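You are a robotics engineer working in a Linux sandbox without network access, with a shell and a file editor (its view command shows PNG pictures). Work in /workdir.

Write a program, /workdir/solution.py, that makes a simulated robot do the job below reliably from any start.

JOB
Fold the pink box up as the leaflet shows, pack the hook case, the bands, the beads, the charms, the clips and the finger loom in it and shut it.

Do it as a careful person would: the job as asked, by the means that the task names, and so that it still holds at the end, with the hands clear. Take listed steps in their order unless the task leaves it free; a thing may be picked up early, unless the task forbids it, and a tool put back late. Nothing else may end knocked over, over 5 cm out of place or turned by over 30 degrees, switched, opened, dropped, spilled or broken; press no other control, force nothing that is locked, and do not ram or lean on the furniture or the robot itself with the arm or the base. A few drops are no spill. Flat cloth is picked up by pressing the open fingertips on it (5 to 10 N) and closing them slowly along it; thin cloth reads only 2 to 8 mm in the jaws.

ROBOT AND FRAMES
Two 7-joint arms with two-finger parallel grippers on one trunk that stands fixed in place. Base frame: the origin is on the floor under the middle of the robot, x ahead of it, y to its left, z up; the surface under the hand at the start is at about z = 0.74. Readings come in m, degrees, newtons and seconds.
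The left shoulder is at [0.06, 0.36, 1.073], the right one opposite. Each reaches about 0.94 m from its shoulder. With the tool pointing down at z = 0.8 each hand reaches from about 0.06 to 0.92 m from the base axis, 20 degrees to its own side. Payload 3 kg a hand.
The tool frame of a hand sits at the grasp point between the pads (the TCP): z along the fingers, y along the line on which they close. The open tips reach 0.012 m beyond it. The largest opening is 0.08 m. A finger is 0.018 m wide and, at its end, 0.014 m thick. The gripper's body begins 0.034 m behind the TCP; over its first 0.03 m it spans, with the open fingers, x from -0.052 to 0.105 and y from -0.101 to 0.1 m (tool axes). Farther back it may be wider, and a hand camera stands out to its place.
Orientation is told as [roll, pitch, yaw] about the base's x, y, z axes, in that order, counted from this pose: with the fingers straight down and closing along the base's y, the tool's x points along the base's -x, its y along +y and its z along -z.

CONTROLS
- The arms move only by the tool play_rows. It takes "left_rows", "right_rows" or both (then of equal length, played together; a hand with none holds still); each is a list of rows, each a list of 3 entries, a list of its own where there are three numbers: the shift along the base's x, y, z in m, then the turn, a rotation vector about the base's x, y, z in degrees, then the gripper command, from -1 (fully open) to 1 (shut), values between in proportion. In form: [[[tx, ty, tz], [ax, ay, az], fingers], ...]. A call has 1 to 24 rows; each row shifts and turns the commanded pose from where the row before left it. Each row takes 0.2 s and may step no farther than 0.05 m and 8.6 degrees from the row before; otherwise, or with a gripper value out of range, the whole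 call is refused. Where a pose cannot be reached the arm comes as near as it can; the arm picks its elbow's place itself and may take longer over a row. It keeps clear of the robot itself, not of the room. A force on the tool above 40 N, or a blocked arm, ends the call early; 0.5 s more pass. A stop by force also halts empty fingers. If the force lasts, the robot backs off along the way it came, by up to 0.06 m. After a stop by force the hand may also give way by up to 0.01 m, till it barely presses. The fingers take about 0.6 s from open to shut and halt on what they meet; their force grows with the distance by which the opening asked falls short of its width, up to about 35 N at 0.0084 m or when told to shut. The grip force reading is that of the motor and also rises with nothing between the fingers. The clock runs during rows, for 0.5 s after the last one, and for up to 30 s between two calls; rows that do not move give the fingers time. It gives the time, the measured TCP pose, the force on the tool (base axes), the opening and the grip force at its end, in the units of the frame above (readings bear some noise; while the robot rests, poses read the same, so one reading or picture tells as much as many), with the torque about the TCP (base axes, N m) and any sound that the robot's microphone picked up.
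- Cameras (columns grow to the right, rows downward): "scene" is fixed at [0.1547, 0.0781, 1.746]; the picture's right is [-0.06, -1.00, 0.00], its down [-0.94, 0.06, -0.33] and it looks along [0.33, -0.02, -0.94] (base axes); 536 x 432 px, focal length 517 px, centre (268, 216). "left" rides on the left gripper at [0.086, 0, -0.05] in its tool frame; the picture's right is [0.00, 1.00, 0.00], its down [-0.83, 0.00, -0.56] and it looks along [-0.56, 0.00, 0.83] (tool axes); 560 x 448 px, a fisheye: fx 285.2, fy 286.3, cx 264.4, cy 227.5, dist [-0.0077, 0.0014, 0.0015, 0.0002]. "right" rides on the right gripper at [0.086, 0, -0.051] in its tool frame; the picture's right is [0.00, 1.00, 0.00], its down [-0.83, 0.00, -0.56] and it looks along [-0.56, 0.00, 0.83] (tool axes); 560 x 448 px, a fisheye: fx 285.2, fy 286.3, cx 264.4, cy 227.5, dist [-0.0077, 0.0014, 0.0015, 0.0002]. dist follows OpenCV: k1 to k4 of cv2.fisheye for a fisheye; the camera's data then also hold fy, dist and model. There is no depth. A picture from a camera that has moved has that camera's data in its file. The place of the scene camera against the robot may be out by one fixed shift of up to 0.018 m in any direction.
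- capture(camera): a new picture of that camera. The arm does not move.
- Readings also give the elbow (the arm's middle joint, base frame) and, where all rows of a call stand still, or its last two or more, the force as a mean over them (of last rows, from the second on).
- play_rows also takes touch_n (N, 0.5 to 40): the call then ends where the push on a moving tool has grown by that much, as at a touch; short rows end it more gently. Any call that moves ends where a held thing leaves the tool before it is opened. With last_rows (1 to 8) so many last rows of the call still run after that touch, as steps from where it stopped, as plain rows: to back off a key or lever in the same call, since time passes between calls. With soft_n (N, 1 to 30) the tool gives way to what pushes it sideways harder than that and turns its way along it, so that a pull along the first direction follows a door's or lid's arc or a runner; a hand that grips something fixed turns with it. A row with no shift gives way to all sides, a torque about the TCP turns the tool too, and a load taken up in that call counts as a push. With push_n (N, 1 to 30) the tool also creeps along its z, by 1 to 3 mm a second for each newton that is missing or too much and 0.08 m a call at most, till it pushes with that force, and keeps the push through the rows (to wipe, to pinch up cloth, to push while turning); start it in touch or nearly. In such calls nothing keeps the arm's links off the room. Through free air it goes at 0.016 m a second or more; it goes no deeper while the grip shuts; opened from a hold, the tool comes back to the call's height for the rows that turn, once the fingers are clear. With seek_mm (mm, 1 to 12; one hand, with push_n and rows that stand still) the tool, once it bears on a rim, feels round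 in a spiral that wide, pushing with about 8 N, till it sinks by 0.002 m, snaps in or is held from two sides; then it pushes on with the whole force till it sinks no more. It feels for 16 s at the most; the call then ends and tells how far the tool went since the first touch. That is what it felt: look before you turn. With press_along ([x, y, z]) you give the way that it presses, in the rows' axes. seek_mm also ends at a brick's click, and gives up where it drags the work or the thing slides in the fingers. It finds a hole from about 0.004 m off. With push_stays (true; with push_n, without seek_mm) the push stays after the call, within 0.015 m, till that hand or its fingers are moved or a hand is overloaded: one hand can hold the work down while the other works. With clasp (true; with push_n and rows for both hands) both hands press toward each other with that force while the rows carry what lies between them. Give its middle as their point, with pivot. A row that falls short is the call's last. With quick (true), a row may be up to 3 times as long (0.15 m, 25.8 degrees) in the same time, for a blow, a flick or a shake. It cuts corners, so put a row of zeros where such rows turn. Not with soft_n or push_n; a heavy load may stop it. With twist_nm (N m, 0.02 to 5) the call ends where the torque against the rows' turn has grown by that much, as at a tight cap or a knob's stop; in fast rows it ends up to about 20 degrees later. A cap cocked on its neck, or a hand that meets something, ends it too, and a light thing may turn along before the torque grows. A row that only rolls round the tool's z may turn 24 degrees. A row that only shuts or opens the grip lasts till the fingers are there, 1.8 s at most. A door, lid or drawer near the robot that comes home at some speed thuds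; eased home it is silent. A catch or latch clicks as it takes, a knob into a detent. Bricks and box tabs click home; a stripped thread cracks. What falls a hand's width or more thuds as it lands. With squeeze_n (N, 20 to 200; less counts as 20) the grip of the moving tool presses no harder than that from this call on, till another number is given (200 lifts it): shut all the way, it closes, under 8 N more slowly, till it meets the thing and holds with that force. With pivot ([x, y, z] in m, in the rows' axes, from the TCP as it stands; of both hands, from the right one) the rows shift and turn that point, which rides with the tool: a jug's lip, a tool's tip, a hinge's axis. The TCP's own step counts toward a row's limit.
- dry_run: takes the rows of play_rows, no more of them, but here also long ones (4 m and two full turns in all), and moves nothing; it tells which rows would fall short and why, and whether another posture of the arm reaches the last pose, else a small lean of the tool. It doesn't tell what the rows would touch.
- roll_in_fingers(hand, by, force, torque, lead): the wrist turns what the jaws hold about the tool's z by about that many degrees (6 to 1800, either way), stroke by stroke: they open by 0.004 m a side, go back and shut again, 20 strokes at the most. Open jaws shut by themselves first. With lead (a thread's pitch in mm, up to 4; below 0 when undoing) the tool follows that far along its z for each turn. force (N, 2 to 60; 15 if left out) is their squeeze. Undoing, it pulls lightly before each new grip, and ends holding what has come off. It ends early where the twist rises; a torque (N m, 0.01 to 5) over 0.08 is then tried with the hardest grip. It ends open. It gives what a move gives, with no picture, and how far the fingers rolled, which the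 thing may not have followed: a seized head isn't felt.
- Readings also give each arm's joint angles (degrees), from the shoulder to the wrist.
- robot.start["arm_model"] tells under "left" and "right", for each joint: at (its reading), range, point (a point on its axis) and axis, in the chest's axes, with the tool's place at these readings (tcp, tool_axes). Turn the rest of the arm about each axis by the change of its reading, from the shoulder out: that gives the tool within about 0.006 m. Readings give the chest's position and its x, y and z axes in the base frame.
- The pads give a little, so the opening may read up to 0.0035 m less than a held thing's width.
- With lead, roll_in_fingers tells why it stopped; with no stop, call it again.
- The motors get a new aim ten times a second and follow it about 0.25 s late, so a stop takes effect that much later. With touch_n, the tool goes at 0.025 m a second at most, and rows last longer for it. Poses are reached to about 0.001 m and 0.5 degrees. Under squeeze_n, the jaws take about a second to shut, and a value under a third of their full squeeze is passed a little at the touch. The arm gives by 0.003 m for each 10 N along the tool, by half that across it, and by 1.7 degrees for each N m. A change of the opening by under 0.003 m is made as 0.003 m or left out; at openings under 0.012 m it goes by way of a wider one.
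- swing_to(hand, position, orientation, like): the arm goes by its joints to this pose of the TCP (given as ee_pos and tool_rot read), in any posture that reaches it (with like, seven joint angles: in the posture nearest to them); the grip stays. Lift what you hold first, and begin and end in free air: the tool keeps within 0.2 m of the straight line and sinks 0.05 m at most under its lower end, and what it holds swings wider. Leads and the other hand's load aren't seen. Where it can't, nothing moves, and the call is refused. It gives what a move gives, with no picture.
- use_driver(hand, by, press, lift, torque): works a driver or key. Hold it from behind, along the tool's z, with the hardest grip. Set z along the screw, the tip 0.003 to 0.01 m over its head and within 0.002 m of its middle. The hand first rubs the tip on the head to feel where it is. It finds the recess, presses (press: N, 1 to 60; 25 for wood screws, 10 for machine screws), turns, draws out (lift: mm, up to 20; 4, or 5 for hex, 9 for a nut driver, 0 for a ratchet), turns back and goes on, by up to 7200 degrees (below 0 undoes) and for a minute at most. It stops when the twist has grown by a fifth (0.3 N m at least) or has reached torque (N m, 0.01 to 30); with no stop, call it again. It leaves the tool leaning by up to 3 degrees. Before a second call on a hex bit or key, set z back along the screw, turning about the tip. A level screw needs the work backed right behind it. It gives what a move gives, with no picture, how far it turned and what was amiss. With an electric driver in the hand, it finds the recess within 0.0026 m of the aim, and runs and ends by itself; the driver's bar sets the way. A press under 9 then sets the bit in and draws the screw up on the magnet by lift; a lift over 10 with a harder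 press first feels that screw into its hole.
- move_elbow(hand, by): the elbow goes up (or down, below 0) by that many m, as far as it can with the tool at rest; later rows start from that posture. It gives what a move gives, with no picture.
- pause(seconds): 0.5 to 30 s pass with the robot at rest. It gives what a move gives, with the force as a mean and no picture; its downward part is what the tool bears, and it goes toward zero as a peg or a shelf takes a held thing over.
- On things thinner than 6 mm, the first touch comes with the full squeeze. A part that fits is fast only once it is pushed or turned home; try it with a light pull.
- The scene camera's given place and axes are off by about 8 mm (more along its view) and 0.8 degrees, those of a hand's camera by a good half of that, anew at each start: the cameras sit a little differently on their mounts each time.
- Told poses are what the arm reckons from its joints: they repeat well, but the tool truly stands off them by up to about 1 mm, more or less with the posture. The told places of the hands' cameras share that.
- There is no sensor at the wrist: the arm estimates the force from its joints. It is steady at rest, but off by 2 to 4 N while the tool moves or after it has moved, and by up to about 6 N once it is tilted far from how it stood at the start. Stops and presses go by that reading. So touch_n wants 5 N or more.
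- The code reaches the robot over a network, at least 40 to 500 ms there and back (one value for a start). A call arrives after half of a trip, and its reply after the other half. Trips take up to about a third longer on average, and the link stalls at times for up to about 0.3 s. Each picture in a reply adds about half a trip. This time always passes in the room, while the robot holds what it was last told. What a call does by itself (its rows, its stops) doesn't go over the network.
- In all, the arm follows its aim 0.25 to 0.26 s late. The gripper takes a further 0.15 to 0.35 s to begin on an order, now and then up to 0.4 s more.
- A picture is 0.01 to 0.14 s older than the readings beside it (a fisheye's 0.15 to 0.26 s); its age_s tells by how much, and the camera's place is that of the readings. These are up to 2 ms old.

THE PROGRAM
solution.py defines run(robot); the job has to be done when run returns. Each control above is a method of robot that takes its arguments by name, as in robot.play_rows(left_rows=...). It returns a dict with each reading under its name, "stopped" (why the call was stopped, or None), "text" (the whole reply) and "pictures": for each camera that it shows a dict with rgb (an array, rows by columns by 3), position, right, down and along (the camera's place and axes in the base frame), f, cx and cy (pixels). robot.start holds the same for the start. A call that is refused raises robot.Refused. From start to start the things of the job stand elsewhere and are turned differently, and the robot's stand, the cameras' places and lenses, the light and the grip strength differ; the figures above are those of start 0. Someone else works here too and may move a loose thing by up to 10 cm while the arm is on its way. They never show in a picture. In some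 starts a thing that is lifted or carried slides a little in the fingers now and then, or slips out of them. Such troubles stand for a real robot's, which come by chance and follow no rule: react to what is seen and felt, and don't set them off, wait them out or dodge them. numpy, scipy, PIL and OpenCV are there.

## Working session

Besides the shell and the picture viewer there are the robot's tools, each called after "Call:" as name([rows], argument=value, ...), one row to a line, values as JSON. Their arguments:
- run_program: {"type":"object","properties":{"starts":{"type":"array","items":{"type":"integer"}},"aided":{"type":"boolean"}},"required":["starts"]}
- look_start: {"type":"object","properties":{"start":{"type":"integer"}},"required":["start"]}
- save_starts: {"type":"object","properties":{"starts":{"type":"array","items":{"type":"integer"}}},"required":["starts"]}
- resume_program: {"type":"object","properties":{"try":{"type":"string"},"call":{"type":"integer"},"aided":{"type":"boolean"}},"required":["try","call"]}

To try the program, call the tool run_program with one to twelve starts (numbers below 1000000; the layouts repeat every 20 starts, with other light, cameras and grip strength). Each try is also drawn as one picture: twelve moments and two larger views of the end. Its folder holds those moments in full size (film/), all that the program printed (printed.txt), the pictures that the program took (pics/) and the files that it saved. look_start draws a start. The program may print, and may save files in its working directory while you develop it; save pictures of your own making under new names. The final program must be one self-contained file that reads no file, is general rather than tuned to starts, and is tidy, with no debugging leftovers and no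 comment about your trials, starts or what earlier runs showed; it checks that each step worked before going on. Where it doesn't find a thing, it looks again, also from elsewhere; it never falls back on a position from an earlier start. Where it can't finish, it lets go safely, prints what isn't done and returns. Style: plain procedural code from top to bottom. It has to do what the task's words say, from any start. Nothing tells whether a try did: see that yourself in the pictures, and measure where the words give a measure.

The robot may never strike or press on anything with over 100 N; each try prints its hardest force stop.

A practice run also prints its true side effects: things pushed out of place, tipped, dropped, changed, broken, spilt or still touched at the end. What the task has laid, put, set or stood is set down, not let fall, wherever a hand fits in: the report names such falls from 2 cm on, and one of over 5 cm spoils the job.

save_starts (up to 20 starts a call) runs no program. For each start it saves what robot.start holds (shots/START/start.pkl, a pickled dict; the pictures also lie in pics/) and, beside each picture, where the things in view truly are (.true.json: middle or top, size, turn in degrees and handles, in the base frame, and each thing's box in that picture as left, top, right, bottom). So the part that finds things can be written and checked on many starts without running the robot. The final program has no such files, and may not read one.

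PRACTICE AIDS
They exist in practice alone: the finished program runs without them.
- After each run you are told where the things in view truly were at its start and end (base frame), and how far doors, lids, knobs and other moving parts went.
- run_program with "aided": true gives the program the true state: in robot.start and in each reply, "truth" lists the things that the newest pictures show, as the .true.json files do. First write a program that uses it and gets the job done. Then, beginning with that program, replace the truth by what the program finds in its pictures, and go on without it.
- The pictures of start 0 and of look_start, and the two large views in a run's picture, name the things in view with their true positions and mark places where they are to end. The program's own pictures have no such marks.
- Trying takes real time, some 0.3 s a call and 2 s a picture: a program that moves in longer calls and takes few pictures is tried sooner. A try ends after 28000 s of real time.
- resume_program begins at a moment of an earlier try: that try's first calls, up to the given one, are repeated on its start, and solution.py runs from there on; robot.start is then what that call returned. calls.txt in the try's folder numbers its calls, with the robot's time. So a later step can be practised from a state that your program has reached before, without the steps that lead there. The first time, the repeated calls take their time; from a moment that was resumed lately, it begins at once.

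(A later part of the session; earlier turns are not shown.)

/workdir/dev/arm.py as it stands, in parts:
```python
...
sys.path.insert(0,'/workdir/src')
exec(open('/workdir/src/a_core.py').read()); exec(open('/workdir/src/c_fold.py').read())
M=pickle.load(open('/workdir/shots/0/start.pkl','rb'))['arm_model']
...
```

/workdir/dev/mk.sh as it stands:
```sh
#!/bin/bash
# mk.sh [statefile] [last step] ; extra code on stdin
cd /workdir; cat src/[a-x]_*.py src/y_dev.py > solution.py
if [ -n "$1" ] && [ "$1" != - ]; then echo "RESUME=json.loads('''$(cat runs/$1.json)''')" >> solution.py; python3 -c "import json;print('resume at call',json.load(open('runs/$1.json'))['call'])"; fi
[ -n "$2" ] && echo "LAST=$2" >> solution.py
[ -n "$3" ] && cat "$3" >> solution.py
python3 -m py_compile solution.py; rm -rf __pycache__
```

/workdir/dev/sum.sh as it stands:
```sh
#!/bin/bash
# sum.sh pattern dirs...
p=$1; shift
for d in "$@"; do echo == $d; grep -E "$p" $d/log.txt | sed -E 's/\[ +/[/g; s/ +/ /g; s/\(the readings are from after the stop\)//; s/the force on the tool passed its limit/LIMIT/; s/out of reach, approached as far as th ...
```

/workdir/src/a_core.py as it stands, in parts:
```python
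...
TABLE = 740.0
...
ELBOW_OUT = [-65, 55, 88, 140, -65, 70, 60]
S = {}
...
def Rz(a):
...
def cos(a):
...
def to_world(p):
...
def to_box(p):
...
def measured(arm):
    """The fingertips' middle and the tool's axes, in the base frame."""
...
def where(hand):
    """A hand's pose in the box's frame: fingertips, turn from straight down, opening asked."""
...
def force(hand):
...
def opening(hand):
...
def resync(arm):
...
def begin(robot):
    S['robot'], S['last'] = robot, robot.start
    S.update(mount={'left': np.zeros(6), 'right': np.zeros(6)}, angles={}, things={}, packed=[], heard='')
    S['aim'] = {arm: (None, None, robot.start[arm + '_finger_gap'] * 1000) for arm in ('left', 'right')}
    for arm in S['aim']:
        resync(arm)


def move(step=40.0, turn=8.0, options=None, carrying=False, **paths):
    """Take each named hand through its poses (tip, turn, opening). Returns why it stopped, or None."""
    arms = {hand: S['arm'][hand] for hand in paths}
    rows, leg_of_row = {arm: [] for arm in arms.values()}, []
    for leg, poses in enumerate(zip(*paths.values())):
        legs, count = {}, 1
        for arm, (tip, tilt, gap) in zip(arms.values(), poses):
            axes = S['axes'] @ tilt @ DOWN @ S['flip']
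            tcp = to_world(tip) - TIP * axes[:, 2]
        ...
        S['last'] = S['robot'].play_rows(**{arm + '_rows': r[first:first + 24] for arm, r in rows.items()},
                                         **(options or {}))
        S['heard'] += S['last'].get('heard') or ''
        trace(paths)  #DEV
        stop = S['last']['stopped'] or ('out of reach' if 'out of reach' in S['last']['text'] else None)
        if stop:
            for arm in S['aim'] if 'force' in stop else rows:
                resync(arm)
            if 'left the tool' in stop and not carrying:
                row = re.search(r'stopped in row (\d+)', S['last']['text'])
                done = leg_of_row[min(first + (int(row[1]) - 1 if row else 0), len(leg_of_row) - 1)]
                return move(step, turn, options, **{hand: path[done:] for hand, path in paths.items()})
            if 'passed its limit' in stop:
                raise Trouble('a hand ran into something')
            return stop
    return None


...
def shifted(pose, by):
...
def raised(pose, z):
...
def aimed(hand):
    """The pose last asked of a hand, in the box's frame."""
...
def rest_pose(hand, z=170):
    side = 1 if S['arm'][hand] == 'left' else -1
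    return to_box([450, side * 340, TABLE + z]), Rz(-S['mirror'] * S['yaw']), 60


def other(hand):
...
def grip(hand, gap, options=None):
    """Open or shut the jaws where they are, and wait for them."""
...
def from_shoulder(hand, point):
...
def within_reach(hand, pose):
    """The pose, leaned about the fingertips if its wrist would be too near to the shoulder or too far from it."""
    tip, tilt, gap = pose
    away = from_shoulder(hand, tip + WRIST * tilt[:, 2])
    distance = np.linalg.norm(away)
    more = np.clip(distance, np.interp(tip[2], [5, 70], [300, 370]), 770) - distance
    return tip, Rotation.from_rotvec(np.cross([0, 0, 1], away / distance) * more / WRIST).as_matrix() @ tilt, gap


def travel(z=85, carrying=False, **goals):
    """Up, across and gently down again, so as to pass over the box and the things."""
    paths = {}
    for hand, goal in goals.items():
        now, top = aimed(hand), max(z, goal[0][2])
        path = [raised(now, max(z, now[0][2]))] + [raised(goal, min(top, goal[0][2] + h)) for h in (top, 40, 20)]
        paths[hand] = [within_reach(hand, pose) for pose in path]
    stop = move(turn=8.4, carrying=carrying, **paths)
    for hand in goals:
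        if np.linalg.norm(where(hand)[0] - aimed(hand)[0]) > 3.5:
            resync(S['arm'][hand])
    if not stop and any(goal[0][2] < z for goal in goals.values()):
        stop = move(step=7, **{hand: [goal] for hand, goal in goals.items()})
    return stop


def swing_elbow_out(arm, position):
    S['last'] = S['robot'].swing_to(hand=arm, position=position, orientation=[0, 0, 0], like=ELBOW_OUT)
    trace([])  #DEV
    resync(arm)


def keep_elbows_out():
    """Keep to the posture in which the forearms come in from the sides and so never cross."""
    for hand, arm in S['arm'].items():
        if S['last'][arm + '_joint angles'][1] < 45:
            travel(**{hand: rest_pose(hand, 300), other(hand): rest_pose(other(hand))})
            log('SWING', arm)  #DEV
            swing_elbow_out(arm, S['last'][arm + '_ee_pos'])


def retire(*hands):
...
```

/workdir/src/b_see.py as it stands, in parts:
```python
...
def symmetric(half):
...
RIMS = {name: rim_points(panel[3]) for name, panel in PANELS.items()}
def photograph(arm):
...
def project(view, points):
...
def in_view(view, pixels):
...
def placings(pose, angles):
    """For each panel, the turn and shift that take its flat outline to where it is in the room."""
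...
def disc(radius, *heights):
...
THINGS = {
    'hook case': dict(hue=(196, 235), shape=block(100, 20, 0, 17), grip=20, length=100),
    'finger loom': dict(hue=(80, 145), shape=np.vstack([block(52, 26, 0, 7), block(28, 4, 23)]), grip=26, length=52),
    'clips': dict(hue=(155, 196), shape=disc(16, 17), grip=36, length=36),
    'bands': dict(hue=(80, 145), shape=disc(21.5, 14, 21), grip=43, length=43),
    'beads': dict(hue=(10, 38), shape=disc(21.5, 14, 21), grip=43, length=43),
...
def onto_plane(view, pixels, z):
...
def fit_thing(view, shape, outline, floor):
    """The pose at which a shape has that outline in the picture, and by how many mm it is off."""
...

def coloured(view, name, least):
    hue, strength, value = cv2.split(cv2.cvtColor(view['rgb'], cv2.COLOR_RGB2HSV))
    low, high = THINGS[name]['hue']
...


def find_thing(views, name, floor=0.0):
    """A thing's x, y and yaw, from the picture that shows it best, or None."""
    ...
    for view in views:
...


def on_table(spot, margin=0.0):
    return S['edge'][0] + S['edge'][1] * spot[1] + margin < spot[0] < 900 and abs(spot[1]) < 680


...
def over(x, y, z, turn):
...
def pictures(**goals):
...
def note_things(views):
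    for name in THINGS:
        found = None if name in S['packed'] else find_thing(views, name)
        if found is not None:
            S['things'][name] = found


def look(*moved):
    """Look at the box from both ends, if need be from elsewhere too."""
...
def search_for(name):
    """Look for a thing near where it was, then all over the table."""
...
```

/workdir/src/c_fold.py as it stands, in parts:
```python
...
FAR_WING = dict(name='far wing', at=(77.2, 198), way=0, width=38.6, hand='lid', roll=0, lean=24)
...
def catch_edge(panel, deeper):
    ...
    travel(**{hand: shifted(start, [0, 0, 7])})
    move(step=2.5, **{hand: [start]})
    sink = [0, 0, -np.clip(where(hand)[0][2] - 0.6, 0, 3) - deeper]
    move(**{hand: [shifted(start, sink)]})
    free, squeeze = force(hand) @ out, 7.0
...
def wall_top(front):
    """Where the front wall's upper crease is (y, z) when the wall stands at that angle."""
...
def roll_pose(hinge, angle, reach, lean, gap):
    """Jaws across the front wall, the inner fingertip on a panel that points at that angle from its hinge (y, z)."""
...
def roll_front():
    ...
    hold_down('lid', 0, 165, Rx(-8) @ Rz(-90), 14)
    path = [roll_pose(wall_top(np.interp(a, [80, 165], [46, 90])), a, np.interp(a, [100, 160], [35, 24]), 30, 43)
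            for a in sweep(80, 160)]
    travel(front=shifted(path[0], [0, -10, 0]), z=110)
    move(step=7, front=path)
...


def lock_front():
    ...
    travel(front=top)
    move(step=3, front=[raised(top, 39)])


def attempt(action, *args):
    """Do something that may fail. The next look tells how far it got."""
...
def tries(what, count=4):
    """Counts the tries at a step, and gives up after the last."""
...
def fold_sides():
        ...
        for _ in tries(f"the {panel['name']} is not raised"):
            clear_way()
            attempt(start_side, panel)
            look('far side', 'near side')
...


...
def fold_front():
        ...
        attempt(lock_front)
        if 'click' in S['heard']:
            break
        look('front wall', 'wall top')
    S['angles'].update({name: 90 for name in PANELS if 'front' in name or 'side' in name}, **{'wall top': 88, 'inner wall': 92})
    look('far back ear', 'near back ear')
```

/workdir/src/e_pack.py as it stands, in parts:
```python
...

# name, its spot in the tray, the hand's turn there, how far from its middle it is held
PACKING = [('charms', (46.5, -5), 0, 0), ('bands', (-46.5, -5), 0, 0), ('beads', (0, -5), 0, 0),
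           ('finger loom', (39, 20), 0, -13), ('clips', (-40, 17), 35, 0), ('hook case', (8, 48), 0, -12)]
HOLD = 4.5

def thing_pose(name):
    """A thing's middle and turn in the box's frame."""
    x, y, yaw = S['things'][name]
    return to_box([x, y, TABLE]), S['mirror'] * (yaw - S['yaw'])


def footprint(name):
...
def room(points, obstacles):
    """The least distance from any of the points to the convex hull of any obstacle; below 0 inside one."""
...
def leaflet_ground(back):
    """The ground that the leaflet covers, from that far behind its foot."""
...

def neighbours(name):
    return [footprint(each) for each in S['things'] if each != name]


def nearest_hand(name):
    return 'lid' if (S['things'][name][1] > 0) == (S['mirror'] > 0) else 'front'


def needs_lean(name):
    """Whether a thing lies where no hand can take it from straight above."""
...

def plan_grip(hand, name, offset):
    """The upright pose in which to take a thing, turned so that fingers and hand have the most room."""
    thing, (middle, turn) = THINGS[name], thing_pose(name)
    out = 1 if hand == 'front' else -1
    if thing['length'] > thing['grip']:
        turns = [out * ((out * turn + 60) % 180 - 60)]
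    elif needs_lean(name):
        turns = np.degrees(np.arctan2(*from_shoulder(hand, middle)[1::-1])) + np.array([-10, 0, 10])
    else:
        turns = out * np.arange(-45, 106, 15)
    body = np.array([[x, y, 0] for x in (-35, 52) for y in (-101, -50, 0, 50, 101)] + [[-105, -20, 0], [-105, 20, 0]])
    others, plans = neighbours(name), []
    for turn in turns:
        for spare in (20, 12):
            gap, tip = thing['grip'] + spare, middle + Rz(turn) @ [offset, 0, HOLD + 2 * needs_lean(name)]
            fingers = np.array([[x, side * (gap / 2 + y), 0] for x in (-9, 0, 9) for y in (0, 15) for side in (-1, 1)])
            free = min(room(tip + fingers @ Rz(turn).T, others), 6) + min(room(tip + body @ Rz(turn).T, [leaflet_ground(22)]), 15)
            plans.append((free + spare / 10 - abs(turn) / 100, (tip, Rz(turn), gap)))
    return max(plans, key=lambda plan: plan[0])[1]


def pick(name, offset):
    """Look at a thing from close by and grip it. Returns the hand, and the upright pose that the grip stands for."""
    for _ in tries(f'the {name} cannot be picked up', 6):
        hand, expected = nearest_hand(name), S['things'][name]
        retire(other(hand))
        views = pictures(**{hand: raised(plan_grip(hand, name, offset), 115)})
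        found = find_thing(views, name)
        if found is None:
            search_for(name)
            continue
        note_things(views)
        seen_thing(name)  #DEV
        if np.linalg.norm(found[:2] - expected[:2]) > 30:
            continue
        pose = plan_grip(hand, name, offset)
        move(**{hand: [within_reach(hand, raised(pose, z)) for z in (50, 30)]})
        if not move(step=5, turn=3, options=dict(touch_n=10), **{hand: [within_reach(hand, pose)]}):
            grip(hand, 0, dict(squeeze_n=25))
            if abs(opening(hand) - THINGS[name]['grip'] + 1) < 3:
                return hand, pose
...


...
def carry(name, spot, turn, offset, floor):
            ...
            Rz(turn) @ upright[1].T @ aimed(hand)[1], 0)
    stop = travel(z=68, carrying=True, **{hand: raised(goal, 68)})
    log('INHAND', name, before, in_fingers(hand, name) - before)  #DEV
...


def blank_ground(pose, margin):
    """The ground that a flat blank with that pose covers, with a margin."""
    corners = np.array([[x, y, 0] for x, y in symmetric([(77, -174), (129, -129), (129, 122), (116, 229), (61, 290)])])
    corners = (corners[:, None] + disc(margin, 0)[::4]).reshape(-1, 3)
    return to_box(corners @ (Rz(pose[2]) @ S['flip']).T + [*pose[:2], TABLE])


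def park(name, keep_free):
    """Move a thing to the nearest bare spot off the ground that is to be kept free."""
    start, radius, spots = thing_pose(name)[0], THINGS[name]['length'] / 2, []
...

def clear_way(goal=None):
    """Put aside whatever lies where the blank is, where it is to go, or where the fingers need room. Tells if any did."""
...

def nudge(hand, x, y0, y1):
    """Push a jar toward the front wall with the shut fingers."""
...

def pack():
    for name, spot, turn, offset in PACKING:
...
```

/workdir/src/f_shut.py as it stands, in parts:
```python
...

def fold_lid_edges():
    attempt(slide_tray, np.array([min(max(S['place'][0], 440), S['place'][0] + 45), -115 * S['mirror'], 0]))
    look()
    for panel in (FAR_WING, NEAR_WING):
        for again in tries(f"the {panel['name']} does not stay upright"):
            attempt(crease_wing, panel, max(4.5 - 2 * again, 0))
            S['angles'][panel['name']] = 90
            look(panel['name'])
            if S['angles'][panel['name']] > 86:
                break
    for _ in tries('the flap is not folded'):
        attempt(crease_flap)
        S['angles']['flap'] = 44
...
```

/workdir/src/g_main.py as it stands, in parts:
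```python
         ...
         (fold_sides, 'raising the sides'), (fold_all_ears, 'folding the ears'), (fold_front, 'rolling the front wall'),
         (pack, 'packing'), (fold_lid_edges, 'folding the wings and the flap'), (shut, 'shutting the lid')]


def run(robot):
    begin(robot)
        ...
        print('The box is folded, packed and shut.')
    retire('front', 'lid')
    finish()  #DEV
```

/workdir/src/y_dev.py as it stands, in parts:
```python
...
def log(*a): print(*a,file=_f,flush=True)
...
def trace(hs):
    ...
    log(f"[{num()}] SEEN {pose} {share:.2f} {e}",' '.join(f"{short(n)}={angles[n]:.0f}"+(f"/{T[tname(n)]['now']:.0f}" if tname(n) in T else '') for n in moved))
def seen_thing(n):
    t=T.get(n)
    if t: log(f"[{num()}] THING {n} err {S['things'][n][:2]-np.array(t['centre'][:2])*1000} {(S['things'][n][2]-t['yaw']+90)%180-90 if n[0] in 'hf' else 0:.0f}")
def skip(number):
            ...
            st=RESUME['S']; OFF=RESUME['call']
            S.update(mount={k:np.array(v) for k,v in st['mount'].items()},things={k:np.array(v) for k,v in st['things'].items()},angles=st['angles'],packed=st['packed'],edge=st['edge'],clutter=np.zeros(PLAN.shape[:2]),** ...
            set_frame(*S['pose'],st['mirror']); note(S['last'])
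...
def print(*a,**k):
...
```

View /workdir/view/leaf.png

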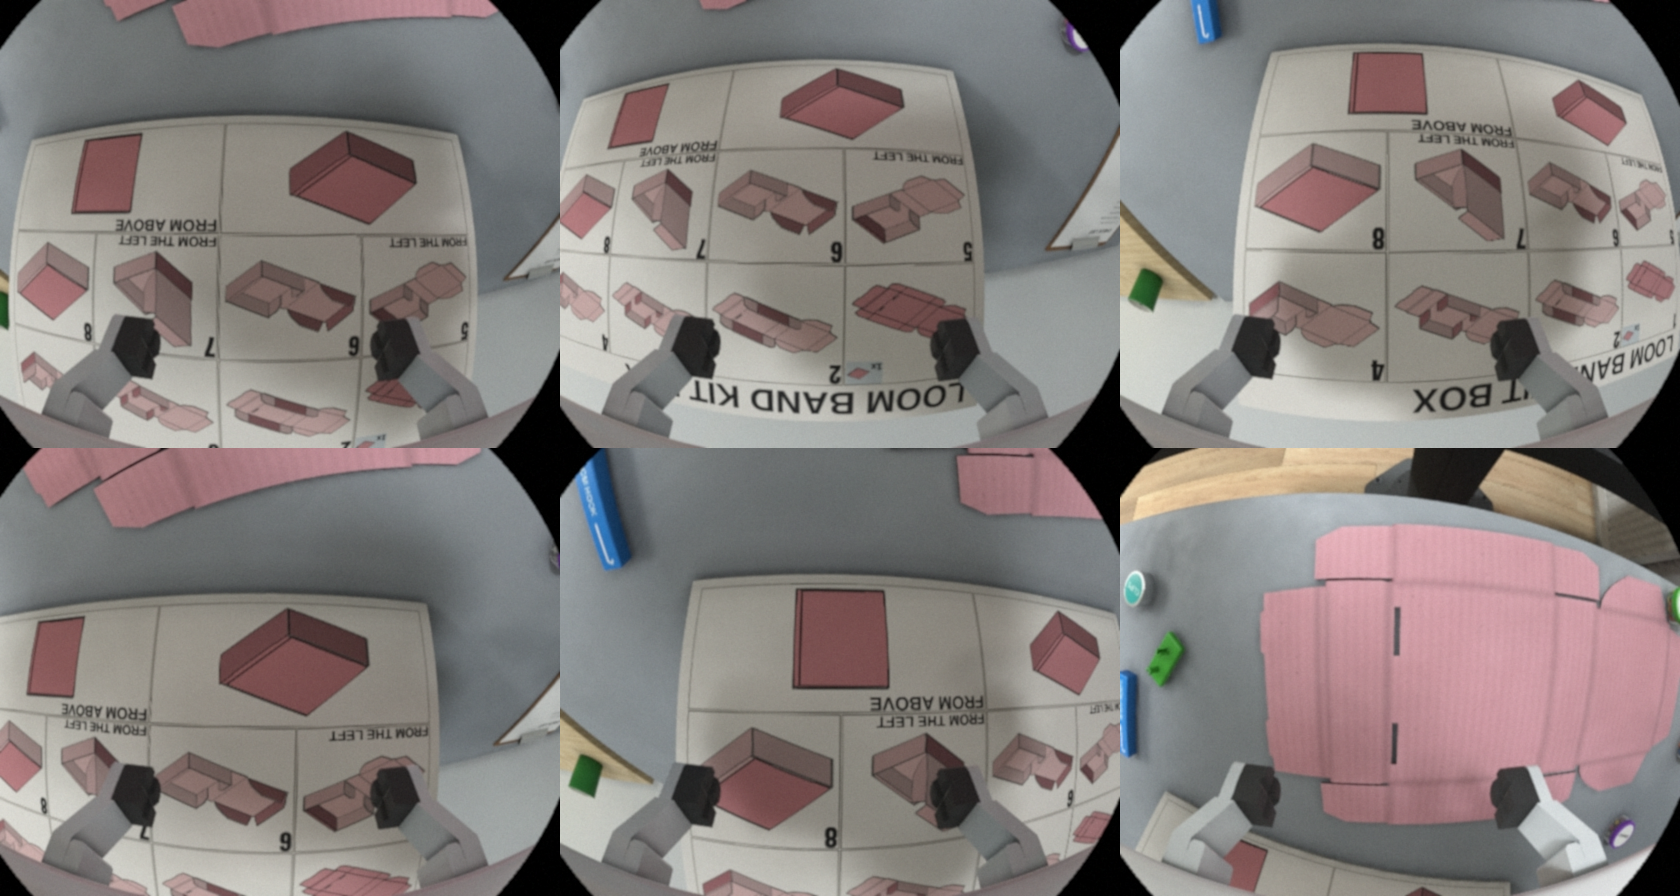

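```bash
cd /workdir; python3 - <<'E'
def sub(p,a,b,n=1):
    s=open(p).read(); assert s.count(a)>=1,(p,a); open(p,'w').write(s.replace(a,b) if n==0 else s.replace(a,b,n))
def between(p,a,b,new):
    s=open(p).read(); i=s.index(a); j=s.index(b,i) if b else len(s); open(p,'w').write(s[:i]+new+s[j:])
A,B,C,Ee,F,G=['src/'+n for n in ('a_core.py','b_see.py','c_fold.py','e_pack.py','f_shut.py','g_main.py')]
sub(A,"[300, 370]","[315, 375]")
sub(A,"side * 340","side * 370")
sub(A,"packed=[], heard='')","packed=[], holding=None, heard='')")
between(A,"def swing_elbow_out","def keep_elbows_out",'''def swing_elbow_out(arm, position):
    try:
        S['last'] = S['robot'].swing_to(hand=arm, position=position, orientation=[0, 0, 0], like=ELBOW_OUT)
    except S['robot'].Refused:
        print(f'The {arm} arm keeps its posture.')
    trace([])  #DEV
    resync(arm)


''')
between(B,"def find_thing","def on_table",'''def floors_at(name, spot):
    """The heights on which a thing may lie there: the table, the tray's floor or another thing in the tray."""
    if 'inner wall' not in S['angles'] or np.abs(to_box([*spot, TABLE])).max() > 82:
        return [0]
    return [3] if name in S['packed'] else [3, 22]


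def find_thing(views, name):
    """A thing's x, y, yaw and the height it lies on, from the picture that shows it best, or None."""
    thing, best = THINGS[name], (np.inf, None)
    for view in views:
        for least in (0.2, 0.3, 0.45):
            for outline in colour_outlines(view, name, least):
                outline = np.float32(outline)
                if not in_view(view, outline + [[-3, -3], [3, 3], [3, -3], [-3, 3]]).all():
                    continue
                middle, size, _ = cv2.minAreaRect(np.float32(onto_plane(view, outline[:, 0], 20)))
                for floor in floors_at(name, middle) if abs(max(size) / thing['length'] - 1) < 0.3 else []:
                    pose, error = fit_thing(view, thing['shape'], outline[:, 0], floor)
                    distance = np.linalg.norm([*pose[:2], TABLE] - view['place'])
                    if error < 1.2 + distance / 400 and on_table(pose) and distance < 550:
                        best = min(best, ((error + 0.5) * distance, (*pose, floor)))
    return None if best[1] is None else np.array(best[1])


''')
between(B,"def coloured","def floors_at",'''def colour_outlines(view, name, least):
    """The convex outlines of the patches that have a thing's hue, at that saturation or more."""
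    hue, strength, value = cv2.split(cv2.cvtColor(view['rgb'], cv2.COLOR_RGB2HSV))
    low, high = THINGS[name]['hue']
    mask = np.uint8((hue > low) & (hue < high) & (strength > least) & (value > 25))
    patches = cv2.findContours(cv2.morphologyEx(mask, cv2.MORPH_CLOSE, np.ones((3, 3))), cv2.RETR_EXTERNAL, cv2.CHAIN_APPROX_SIMPLE)[0]
    return [hull for hull in map(cv2.convexHull, patches) if cv2.contourArea(hull) > 80]


''')
sub(B,"""        found = None if name in S['packed'] else find_thing(views, name)
""","""        found = find_thing(views, name)
""")
sub(C,"""    move(step=2.5, **{hand: [start]})
    sink = [0, 0, -np.clip(where(hand)[0][2] - 0.6, 0, 3) - deeper]
""","""    free = force(hand)[2]
    move(step=2.5, **{hand: [start]})
    sink = [0, 0, max(force(hand)[2] - free - 3, 0) / 2 - np.clip(where(hand)[0][2] - 0.6, 0, 3) - deeper]
""")
sub(C,"move(step=3, front=[raised(top, 39)])","move(step=3, options=dict(touch_n=28), front=[raised(top, 38)])")
between(C,"    path = [roll_pose(wall_top(np.interp(a, [80, 165]","    travel(front=shifted(path[0]","""    front = S['angles']['front wall']
    total = front + S['angles']['wall top'] + S['angles'].get('inner wall', 0)
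    path = [roll_pose(wall_top(wall), a, np.interp(a, [100, 160], [35, 24]), 30, 43)
            for wall, a in np.linspace((front - 4, total - 3), (87.5, 160), 12)]
""")
sub(C,"""        if 'click' in S['heard']:
            break
        look('front wall', 'wall top')
""","""        if 'click' in S['heard']:
            break
        S['angles'].update({'front wall': 53, 'wall top': 53, 'inner wall': 58})
        look('inner wall', 'wall top', 'front wall')
""")
sub(Ee,"""    x, y, yaw = S['things'][name]
    return to_box([x, y, TABLE]), S""","""    x, y, yaw, floor = S['things'][name]
    return to_box([x, y, TABLE + floor]), S""")
between(Ee,"def neighbours","def nearest_hand",'''def neighbours(name):
    """The ground taken by the other things and by the panels that stand."""
    placed = placings(S['pose'], S['angles'])
    standing = [to_box((RIMS[each][0][:, None] + [[0, 0, -1.5], [0, 0, 1.5]]).reshape(-1, 3) @ turn.T + shift)
                for each, (turn, shift) in placed.items() if turn[2, 2] < cos(30)]
    return [footprint(each) for each in S['things'] if each != name] + standing


''')
between(Ee,"def plan_grip","def blank_ground",'''def plan_grip(hand, name, offset):
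    """The upright pose in which to take a thing, turned so that fingers and hand have the most room, and the fingers' room."""
    thing, (middle, turn) = THINGS[name], thing_pose(name)
    out = 1 if hand == 'front' else -1
    if thing['length'] > thing['grip']:
        turns = [out * ((out * turn + 60) % 180 - 60)]
    elif needs_lean(name):
        turns = np.degrees(np.arctan2(*from_shoulder(hand, middle)[1::-1])) + np.array([-10, 0, 10])
    else:
        turns = out * np.arange(-45, 106, 15)
    body = np.array([[x, y, 0] for x in (-35, 52) for y in (-101, -50, 0, 50, 101)] + [[-105, -20, 0], [-105, 20, 0]])
    others, plans = neighbours(name), []
    for turn in turns:
        for spare in (20, 12, 7):
            gap, tip = thing['grip'] + spare, middle + Rz(turn) @ [offset, 0, HOLD + 2 * needs_lean(name)]
            fingers = np.array([[x, side * (gap / 2 + y), 0] for x in (-9, 0, 9) for y in (0, 4, 8, 12, 15) for side in (-1, 1)])
            free = room(tip + fingers @ Rz(turn).T, others)
            worth = min(free, 6) + min(room(tip + body @ Rz(turn).T, [leaflet_ground(22)]), 15) + spare / 10 - abs(turn) / 100
            plans.append((worth, (tip, Rz(turn), gap), free))
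    return max(plans, key=lambda plan: plan[0])[1:]


def draw_clear(hand, name):
    """Draw a thing out of a tight place, with the shut fingers on its top."""
    others = neighbours(name)
    way = max(disc(20, 0), key=lambda way: sum(room(footprint(name) + part * way, others) for part in (0.3, 0.6, 1)))
    top = within_reach(hand, (thing_pose(name)[0] + [0, 0, THINGS[name]['shape'][:, 2].max() + 6], np.eye(3), 0))
    travel(**{hand: top})
    move(step=2, options=dict(touch_n=6), **{hand: [shifted(top, [0, 0, -12])]})
    move(step=5, **{hand: [shifted(aimed(hand), way)]})


def off_centre(hand, name, upright, offset):
    """How far the held thing sits from its place between the fingers, along their width."""
    view = photograph(S['arm'][hand])
    worth = np.full(view['pink'].shape, -1, np.int32)
    for outline in colour_outlines(view, name, 0.3):
        cv2.fillConvexPoly(worth, outline, 1)
    shifts, scores = np.arange(-30, 31, 2), []
    for shift in shifts:
        body = where(hand)[0] + (THINGS[name]['shape'] + [shift - offset, 0, -HOLD]) @ upright.T
        cover = np.zeros(worth.shape, np.uint8)
        cv2.fillConvexPoly(cover, cv2.convexHull(np.int32(project(view, to_world(body)))), 1)
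        scores.append(np.sum(worth * cover))
    log('INHAND', name, shifts[np.argmax(scores)], max(scores))  #DEV
    return abs(shifts[np.argmax(scores)])


def pick(name, offset):
    """Look at a thing from close by and grip it. Returns the hand, and the upright pose that the grip stands for."""
    for _ in tries(f'the {name} cannot be picked up', 8):
        hand, expected = nearest_hand(name), S['things'][name]
        retire(other(hand))
        views = pictures(**{hand: raised(plan_grip(hand, name, offset)[0], 115)})
        if find_thing(views, name) is None:
            search_for(name)
            continue
        note_things(views)
        seen_thing(name, expected)  #DEV
        if np.linalg.norm(S['things'][name][:2] - expected[:2]) > 30:
            continue
        pose, free = plan_grip(hand, name, offset)
        if free < -1:
            draw_clear(hand, name)
            continue
        move(**{hand: [within_reach(hand, shifted(pose, [0, 0, z])) for z in (45, 25)]})
        move(step=5, turn=3, options=dict(touch_n=10), **{hand: [within_reach(hand, pose)]})
        if where(hand)[0][2] < pose[0][2] + 2.5:
            grip(hand, 0, dict(squeeze_n=25))
            if abs(opening(hand) - THINGS[name]['grip'] + 1) < 3 and off_centre(hand, name, pose[1], offset) < 7:
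                S['holding'] = hand
                return hand, pose
            grip(hand, pose[2])


def lower(hand, pose):
    """Bring the held thing straight down to that pose, or until it meets something."""
    return (move(step=20, carrying=True, **{hand: [shifted(pose, [0, 0, 26])]})
            or move(step=5, options=dict(touch_n=10), carrying=True, **{hand: [pose]}))


def release(hand):
    grip(hand, opening(hand) + 7)
    move(step=15, **{hand: [shifted(aimed(hand), [0, 0, 26])]})
    S['holding'] = None


def carry(name, spot, turn, offset, floor):
    """Take a thing to a spot and set it down; put it back if it has slid or does not get down there.

    Returns the hand if the thing lies on the spot."""
    hand, upright = pick(name, offset)
    home, height = aimed(hand), upright[0][2] - thing_pose(name)[0][2]
    goal = np.array([*spot, floor + height + 0.3]) + Rz(turn) @ [offset, 0, 0], Rz(turn) @ upright[1].T @ home[1], 0
    for pose in (goal, home):
        travel(z=68, carrying=True, **{hand: raised(pose, 68)})
        if S['holding'] and (pose is home or off_centre(hand, name, Rz(turn), offset) < 11):
            lower(hand, pose)
        if not S['holding']:
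            print(f'The {name} slipped out of the fingers.')
            S['things'][name][:2] = measured(S['arm'][hand])[0][:2]
            return None
        if pose is home or where(hand)[0][2] < pose[0][2] + 6:
            release(hand)
            break
    if pose is home:
        return None
    S['things'][name] = np.array([*to_world([*spot, 0])[:2], S['yaw'] + S['mirror'] * turn, floor])
    return hand


''')
between(Ee,"def blank_ground","def park",'''def blank_ground(pose, margin):
    """The ground that the blank covers at that pose, with a margin."""
    front = [(83, -74)] if 'inner wall' in S['angles'] else [(77, -174), (129, -129), (129, 122)]
    corners = np.array([[x, y, 0] for x, y in symmetric(front + [(116, 166), (116, 229), (61, 290)])])
    corners = (corners[:, None] + disc(margin, 0)[::4]).reshape(-1, 3)
    return to_box(corners @ (Rz(pose[2]) @ S['flip']).T + [*pose[:2], TABLE])


''')
between(Ee,"def pack():",None,'''def well_packed(name):
    """Whether a thing lies where the wings and the flap will pass it, and leaves the others their room."""
    points, (spot, _, _) = footprint(name), PACKING[name]
    resting = spot[0], JAR_ROW if THINGS[name]['grip'] > 40 else spot[1]
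    inside = np.abs(points[:, 0]).max() < 75 and points[:, 1].min() > -59 and points[:, 1].max() < 68
    return inside and (len(S['packed']) == len(PACKING) or np.linalg.norm(thing_pose(name)[0][:2] - resting) < 12)


def check_packing():
    """Look into the tray. What does not lie well there counts as not packed."""
    views = look() + pictures(front=over(26, 0, 150, 0), lid=rest_pose('lid'))[:1]
    note_things(views)
    for name in S['packed']:
        if find_thing(views, name) is None:
            attempt(search_for, name)
        log('PACKED', name, find_thing(views, name) is not None, thing_pose(name)[0], round(thing_pose(name)[1]), well_packed(name))  #DEV
    S['packed'] = [name for name in S['packed'] if well_packed(name)]


def pack():
    for _ in tries('the things are not all in the box', 20):
        name = next(name for name in PACKING if name not in S['packed'])
        if needs_lean(name) and S['things'][name][3] == 0:
            park(name, [blank_ground(S['pose'], 28)])
            continue
        hand = carry(name, *PACKING[name], 3)
        if hand:
            S['packed'].append(name)
            if THINGS[name]['grip'] > 40:
                nudge(hand, name)
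        if not hand or len(S['packed']) == len(PACKING):
            check_packing()
        if len(S['packed']) == len(PACKING):
            return
''')
between(Ee,"def nudge","def well_packed",'''def nudge(hand, name):
    """Push a jar toward the front wall with the shut fingers."""
    x, y = PACKING[name][0]
    high = np.array([x, y + 42, 34.0]), np.eye(3), 0
    grip(hand, 0)
    move(step=14, **{hand: [high]})
    move(step=7, options=dict(touch_n=10), **{hand: [raised(high, 9)]})
    move(step=6, **{hand: [(np.array([x, JAR_ROW + back, 9]), np.eye(3), 0) for back in (33.5, 38)]})
    S['things'][name][:2] = to_world([x, JAR_ROW, 0])[:2]


''')
between(Ee,"# name, its spot","HOLD = 4.5","""# name: its spot in the tray, the hand's turn there, how far from its middle it is held
PACKING = {'charms': ((46.5, -5), 0, 0), 'bands': ((-46.5, -5), 0, 0), 'beads': ((0, -5), 0, 0),
           'finger loom': ((39, 20), 0, -13), 'clips': ((-40, 17), 35, 0), 'hook case': ((8, 48), 0, -12)}
JAR_ROW = -31.0
""")
sub(A,"""            if 'left the tool' in stop and not carrying:
""","""            if 'left the tool' in stop and S['holding']:
                S['holding'] = None
            elif 'left the tool' in stop:
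""")
sub(A,"options=None, carrying=False, **paths","options=None, **paths")
sub(A,"z=85, carrying=False, ","z=85, ")
sub(A,"turn=8.4, carrying=carrying, ","turn=8.4, ")
sub(Ee,"carrying=True, ","",0)
between(F,"def fold_lid_edges","    for panel in (FAR_WING",'''def fold_lid_edges():
    goal = np.array([min(max(S['place'][0], 440), S['place'][0] + 45), -115 * S['mirror'], 0])
    for _ in tries('the tray cannot be slid into place'):
        if clear_way(goal):
            look()
        attempt(slide_tray, goal)
        look()
        if np.all(np.abs(S['pose'] - goal) < [20, 20, 8]):
            break
''')
sub(F,"""            attempt(crease_wing,""","""            clear_way()
            attempt(crease_wing,""")
sub(F,"""        attempt(crease_flap)""","""        clear_way()
        attempt(crease_flap)""")
sub(G,"""(pack, 'packing'), (fold_lid_edges, 'folding the wings and the flap'), ""","""(fold_lid_edges, 'folding the wings and the flap'), (pack, 'packing'), """)
sub(G,"""    retire('front', 'lid')
""","""    try:
        let_go()
    except (Trouble, robot.Refused) as trouble:
        print(f'The hands are not drawn back: {trouble}.')
""")
sub(G,"def run(robot):",'''def let_go():
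    """Set down whatever is still held, and take both hands out of the way."""
    hand = S['holding']
    if hand:
        move(step=5, options=dict(touch_n=8), **{hand: [raised(aimed(hand), HOLD)]})
        release(hand)
    retire('front', 'lid')


def run(robot):''')
sub('src/y_dev.py',"def seen_thing(n):","def seen_thing(n,e):")
sub('src/y_dev.py',"if n[0] in 'hf' else 0:.0f}\")","if n[0] in 'hf' else 0:.0f} floor {S['things'][n][3]:.0f}\"+(f' SHIFTED {S[\"things\"][n][:2]-e[:2]}' if np.linalg.norm(S['things'][n][:2]-e[:2])>8 else ''))")
sub('src/y_dev.py',"things={k:np.array(v) for k,v in st['things'].items()}","things={k:np.array((v+[0])[:4]) for k,v in st['things'].items()}")
E
grep -n "carrying\|coloured(\|find_thing(" src/*.py; dev/mk.sh 068_start118/state5; grep -h PLACE runs/06[5-8]*/log.txt | cut -c1-60 | sort -u | head -30
```

```text
src/b_see.py:355:def find_thing(views, name):
src/b_see.py:428:        found = find_thing(views, name)
src/b_see.py:454:        found = find_thing(pictures(**{hand: over(x, y, 210, 0)}), name)
src/e_pack.py:109:        if find_thing(views, name) is None:
src/e_pack.py:263:        if find_thing(views, name) is None:
src/e_pack.py:265:        log('PACKED', name, find_thing(views, name) is not None, thing_pose(name)[0], round(thing_pose(name)[1]), well_packed(name))  #DEV
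resume at call 216
PLACE [341.8 -35.    0. ] edge 236.0 leaflet [ 531.8 -195.9 
PLACE [349.2 -35.    0. ] edge 236.0 leaflet [ 539.2 -144.8 
PLACE [352.7 -35.    0. ] edge 238.0 leaflet [ 542.7 -146.8 
PLACE [399.9 -35.    0. ] edge 284.0 leaflet [ 589.9 -340.1 
PLACE [401.5 -35.    0. ] edge 286.0 leaflet [ 591.5 -342.1 
PLACE [401.8 -35.    0. ] edge 236.0 leaflet [591.8 -20.8 63
PLACE [430  35   0] edge 236.0 leaflet [ 680.3 -209.2  643.7
PLACE [430  35   0] edge 236.0 leaflet [ 680.5 -211.2  643.9
PLACE [534. -35.   0.] edge 384.0 leaflet [ 840.4 -103.4  77
PLACE [534. -35.   0.] edge 384.0 leaflet [833.7 -99.4 768. 
PLACE [536. -35.   0.] edge 386.0 leaflet [ 767.  -185.5  79
PLACE [536. -35.   0.] edge 386.0 leaflet [739.5 -30.  746.8
```

```bash
cd /workdir; python3 - <<'E'
def sub(p,a,b,n=1):
    s=open(p).read(); assert s.count(a)>=1,(p,a); open(p,'w').write(s.replace(a,b) if n==0 else s.replace(a,b,n))
def between(p,a,b,new):
    s=open(p).read(); i=s.index(a); j=s.index(b,i) if b else len(s); open(p,'w').write(s[:i]+new+s[j:])
A,B,C,Ee,F,G=['src/'+n for n in ('a_core.py','b_see.py','c_fold.py','e_pack.py','f_shut.py','g_main.py')]
between(Ee,"def pick(name","def lower",'''def close_on(hand, pose):
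    """Go down round a thing and shut the jaws, unless the fingers land on something."""
    move(**{hand: [within_reach(hand, shifted(pose, [0, 0, z])) for z in (45, 25)]})
    move(step=5, turn=3, options=dict(touch_n=10), **{hand: [within_reach(hand, pose)]})
    if where(hand)[0][2] < pose[0][2] + 2.5:
        grip(hand, 0, dict(squeeze_n=25))


def pick(name, offset):
    """Look at a thing from close by and grip it. Returns the hand, and the upright pose that the grip stands for."""
    for _ in tries(f'the {name} cannot be picked up', 8):
        hand, expected = nearest_hand(name), S['things'][name]
        retire(other(hand))
        views = pictures(**{hand: raised(plan_grip(hand, name, offset)[0], 115)})
        if find_thing(views, name) is None:
            search_for(name)
            continue
        note_things(views)
        seen_thing(name, expected)  #DEV
        if np.linalg.norm(S['things'][name][:2] - expected[:2]) > 30:
            continue
        pose, free = plan_grip(hand, name, offset)
        if free < -1:
            attempt(draw_clear, hand, name)
            continue
        attempt(close_on, hand, pose)
        if abs(opening(hand) - THINGS[name]['grip'] + 1) < 3 and off_centre(hand, name, pose[1], offset) < 7:
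            S['holding'] = hand
            return hand, pose
        grip(hand, pose[2])


''')
between(Ee,"def carry(name","def blank_ground",'''def carry(name, spot, turn, offset, floor):
    """Take a thing to a spot and set it down; put it back if it has slid or does not get down there.

    Returns the hand if the thing lies on the spot."""
    hand, upright = pick(name, offset)
    home, height = aimed(hand), upright[0][2] - thing_pose(name)[0][2]
    goal = np.array([*spot, floor + height + 0.3]) + Rz(turn) @ [offset, 0, 0], Rz(turn) @ upright[1].T @ home[1], 0
    attempt(lift_to, hand, goal)
    if S['holding'] and off_centre(hand, name, Rz(turn), offset) < 11:
        attempt(lower, hand, goal)
    if S['holding'] and np.linalg.norm(where(hand)[0] - goal[0]) < 6:
        release(hand)
        S['things'][name] = np.array([*to_world([*spot, 0])[:2], S['yaw'] + S['mirror'] * turn, floor])
        return hand
    for action in (lift_to, lower):
        if S['holding']:
            action(hand, home)
    if S['holding']:
        release(hand)
    else:
        print(f'The {name} slipped out of the fingers.')
        S['things'][name][:2] = measured(S['arm'][hand])[0][:2]
    return None


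''')
sub(Ee,"def lower(hand",'''def lift_to(hand, pose):
    travel(z=68, **{hand: raised(pose, 68)})


def lower(hand''')
sub(Ee,"""                nudge(hand, name)""","""                attempt(nudge, hand, name)""")
sub(Ee,'''    return (move(step=20, **{hand: [shifted(pose, [0, 0, 26])]})
            or move(step=5, options=dict(touch_n=10), **{hand: [pose]}))''','''    if not move(step=20, **{hand: [shifted(pose, [0, 0, 26])]}):
        move(step=5, options=dict(touch_n=10), **{hand: [pose]})''')
E
dev/mk.sh 068_start118/state5
```

```text
resume at call 216
```

Call:
resume_program(try="068_start118", call=216, aided=true)

```text
start 118: the program ran to its end; ended at 939 s after 241 calls; force stops 0; side effects: none; picture: runs/071_start118/film.png
truly, at the start (base frame, m): pink box middle [0.44, -0.078, 0.741], turned -157.0 degrees; hook case middle [0.342, -0.243, 0.748], turned -64.0 degrees; pink box inside top [0.441, -0.079, 0.743], turned -157.0 degrees; bands middle [0.306, 0.217, 0.75], turned -74.0 degrees; beads middle [0.414, 0.265, 0.75], turned -40.0 degrees; charms middle [0.549, 0.272, 0.75], turned 86.0 degrees; clips middle [0.266, -0.317, 0.748], turned 9.0 degrees; finger loom middle [0.348, -0.395, 0.751], turned 126.0 degrees; pink box left front ear middle [0.498, 0.054, 0.741], turned to -0.0 degrees (shut 90.0, open 0.0); pink box lid flap middle [0.548, -0.326, 0.741], turned to 0.0 degrees (shut 90.0, open 0.0); pink box lid middle [0.514, -0.247, 0.741], turned to 0.0 degrees (shut 90.0, open 0.0); pink box inner wall middle [0.381, 0.059, 0.741], turned to 0.0 degrees (shut 90.0, open 0.0); pink box right lid wing middle [0.429, -0.288, 0.741], turned to 0.0 degrees (shut 90.0, open 0.0); pink box wall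 top middle [0.392, 0.034, 0.741], turned to -0.0 degrees (shut 90.0, open 0.0); pink box front wall middle [0.402, 0.01, 0.741], turned to -0.0 degrees (shut 90.0, open 0.0); pink box left lid wing middle [0.602, -0.212, 0.741], turned to 0.0 degrees (shut 90.0, open 0.0)
truly, at the end (base frame, m): pink box middle [0.44, 0.115, 0.741], turned 179.0 degrees; pink box wall top middle [0.441, 0.183, 0.789], turned to 88.8 degrees (shut 90.0, open 0.0); pink box front wall middle [0.441, 0.187, 0.765], turned to 89.4 degrees (shut 90.0, open 0.0); pink box inner wall middle [0.441, 0.179, 0.765], turned to 90.3 degrees (shut 90.0, open 0.0); pink box lid flap middle [0.441, 0.175, 0.767], turned to 86.1 degrees (shut 90.0, open 0.0); pink box lid middle [0.44, 0.108, 0.787], turned to 93.6 degrees (shut 90.0, open 0.0); pink box left side middle [0.522, 0.114, 0.765], turned to 89.4 degrees (shut 90.0, open 0.0); pink box right side middle [0.358, 0.116, 0.765], turned to 89.4 degrees (shut 90.0, open 0.0); pink box right lid wing middle [0.363, 0.111, 0.77], turned to 90.4 degrees (shut 90.0, open 0.0); pink box back wall middle [0.439, 0.042, 0.765], turned to 87.4 degrees (shut 90.0, open 0.0)
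truly, parts that move: pink box left front ear turns from 90 (shut) to 0 (open) degrees: -0 at the start, -23.1 to 143.2 on the way, 89.6 at the end; pink box lid flap turns from 90 (shut) to 0 (open) degrees: 0 at the start, 0 to 103.2 on the way, 86.1 at the end; pink box lid turns from 90 (shut) to 0 (open) degrees: 0 at the start, -0.1 to 93.6 on the way, 93.6 at the end; pink box inner wall turns from 90 (shut) to 0 (open) degrees: 0 at the start, 0 to 107.1 on the way, 90.3 at the end; pink box right lid wing turns from 90 (shut) to 0 (open) degrees: 0 at the start, 0 to 158.3 on the way, 90.4 at the end; pink box wall top turns from 90 (shut) to 0 (open) degrees: -0 at the start, -0.3 to 98.1 on the way, 88.8 at the end; pink box front wall turns from 90 (shut) to 0 (open) degrees: -0 at the start, -0.1 to 91 on the way, 89.4 at the end; pink box left lid wing turns from 90 (shut) to 0 (open) degrees: 0 at the start, 0 to 163.9 on the way, 93 at the end
The box is folded, packed and shut.
```

```bash
cd /workdir; N=90 dev/sum.sh "STEP|SEEN|INHAND|PACKED|PRINT|stopped|reach|SWING|MOVED|TILT|SHIFTED|END|BACK" runs/071_*
```

```text
== runs/071_start118
[216] STEP 5 t=457
[224] SEEN [440. 114.6 -0.4] 0.77 err [-0. -0.4] -0.4 
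[244] SEEN [437.6 113.8 -0.6] 0.81 err [0.6 -0.2] -0.6 fawi=94/94
[265] SEEN [439.8 113.2 -0.6] 0.79 err [-0.2 -0.8] -0.6 newi=92/91
[283] SEEN [440.6 114.5 -0.6] 0.78 err [-0.4 -0.5] -0.6 fl=45/45
[283] STEP 6 t=604
INHAND charms 0 6793
INHAND charms 0 6179
INHAND bands -2 8414
INHAND bands -4 8038
INHAND beads -4 9793
INHAND beads -4 9815
INHAND finger loom 2 8846
INHAND finger loom 2 8122
INHAND finger loom 2 5923
INHAND finger loom 0 4005
INHAND clips 0 4912
INHAND clips 0 4842
INHAND clips 2 2214
INHAND clips 2 2309
INHAND hook case 2 11647
INHAND hook case 2 7457
SWING right
[414] SEEN [440.7 114.4 -0.6] 0.82 err [-0.3 -0.6] -0.6 
PACKED charms True [47.4 -33.2 3. ] 74 True
PACKED bands True [-46.8 -34.8 3. ] 10 True
PACKED beads True [1.5 -33.9 3. ] -41 True
PACKED finger loom True [40.3 20.2 3. ] -180 True
PACKED clips True [-39.6 17.5 3. ] -116 True
PACKED hook case True [7.8 47.8 3. ] -181 True
[417] STEP 7 t=846
BACK 38.0
[455] SEEN [439.9 114.7 -1.2] 0.79 err [-0.1 -0.3] -0.2 li=94/94
PRINT The box is folded, packed and shut.
END t=938 fasi=89 nesi=89 fafrea=90 nefrea=90 fabaea=90 nebaea=90 frwa=89 wato=89 inwa=90 bawa=87 li=94 fawi=93 newi=90 fl=86
```

```bash
cd /workdir; dev/mk.sh; wc -l solution.py; ls runs | tail -3
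```

```text
1557 solution.py
069_start118
070_start118
071_start118
```

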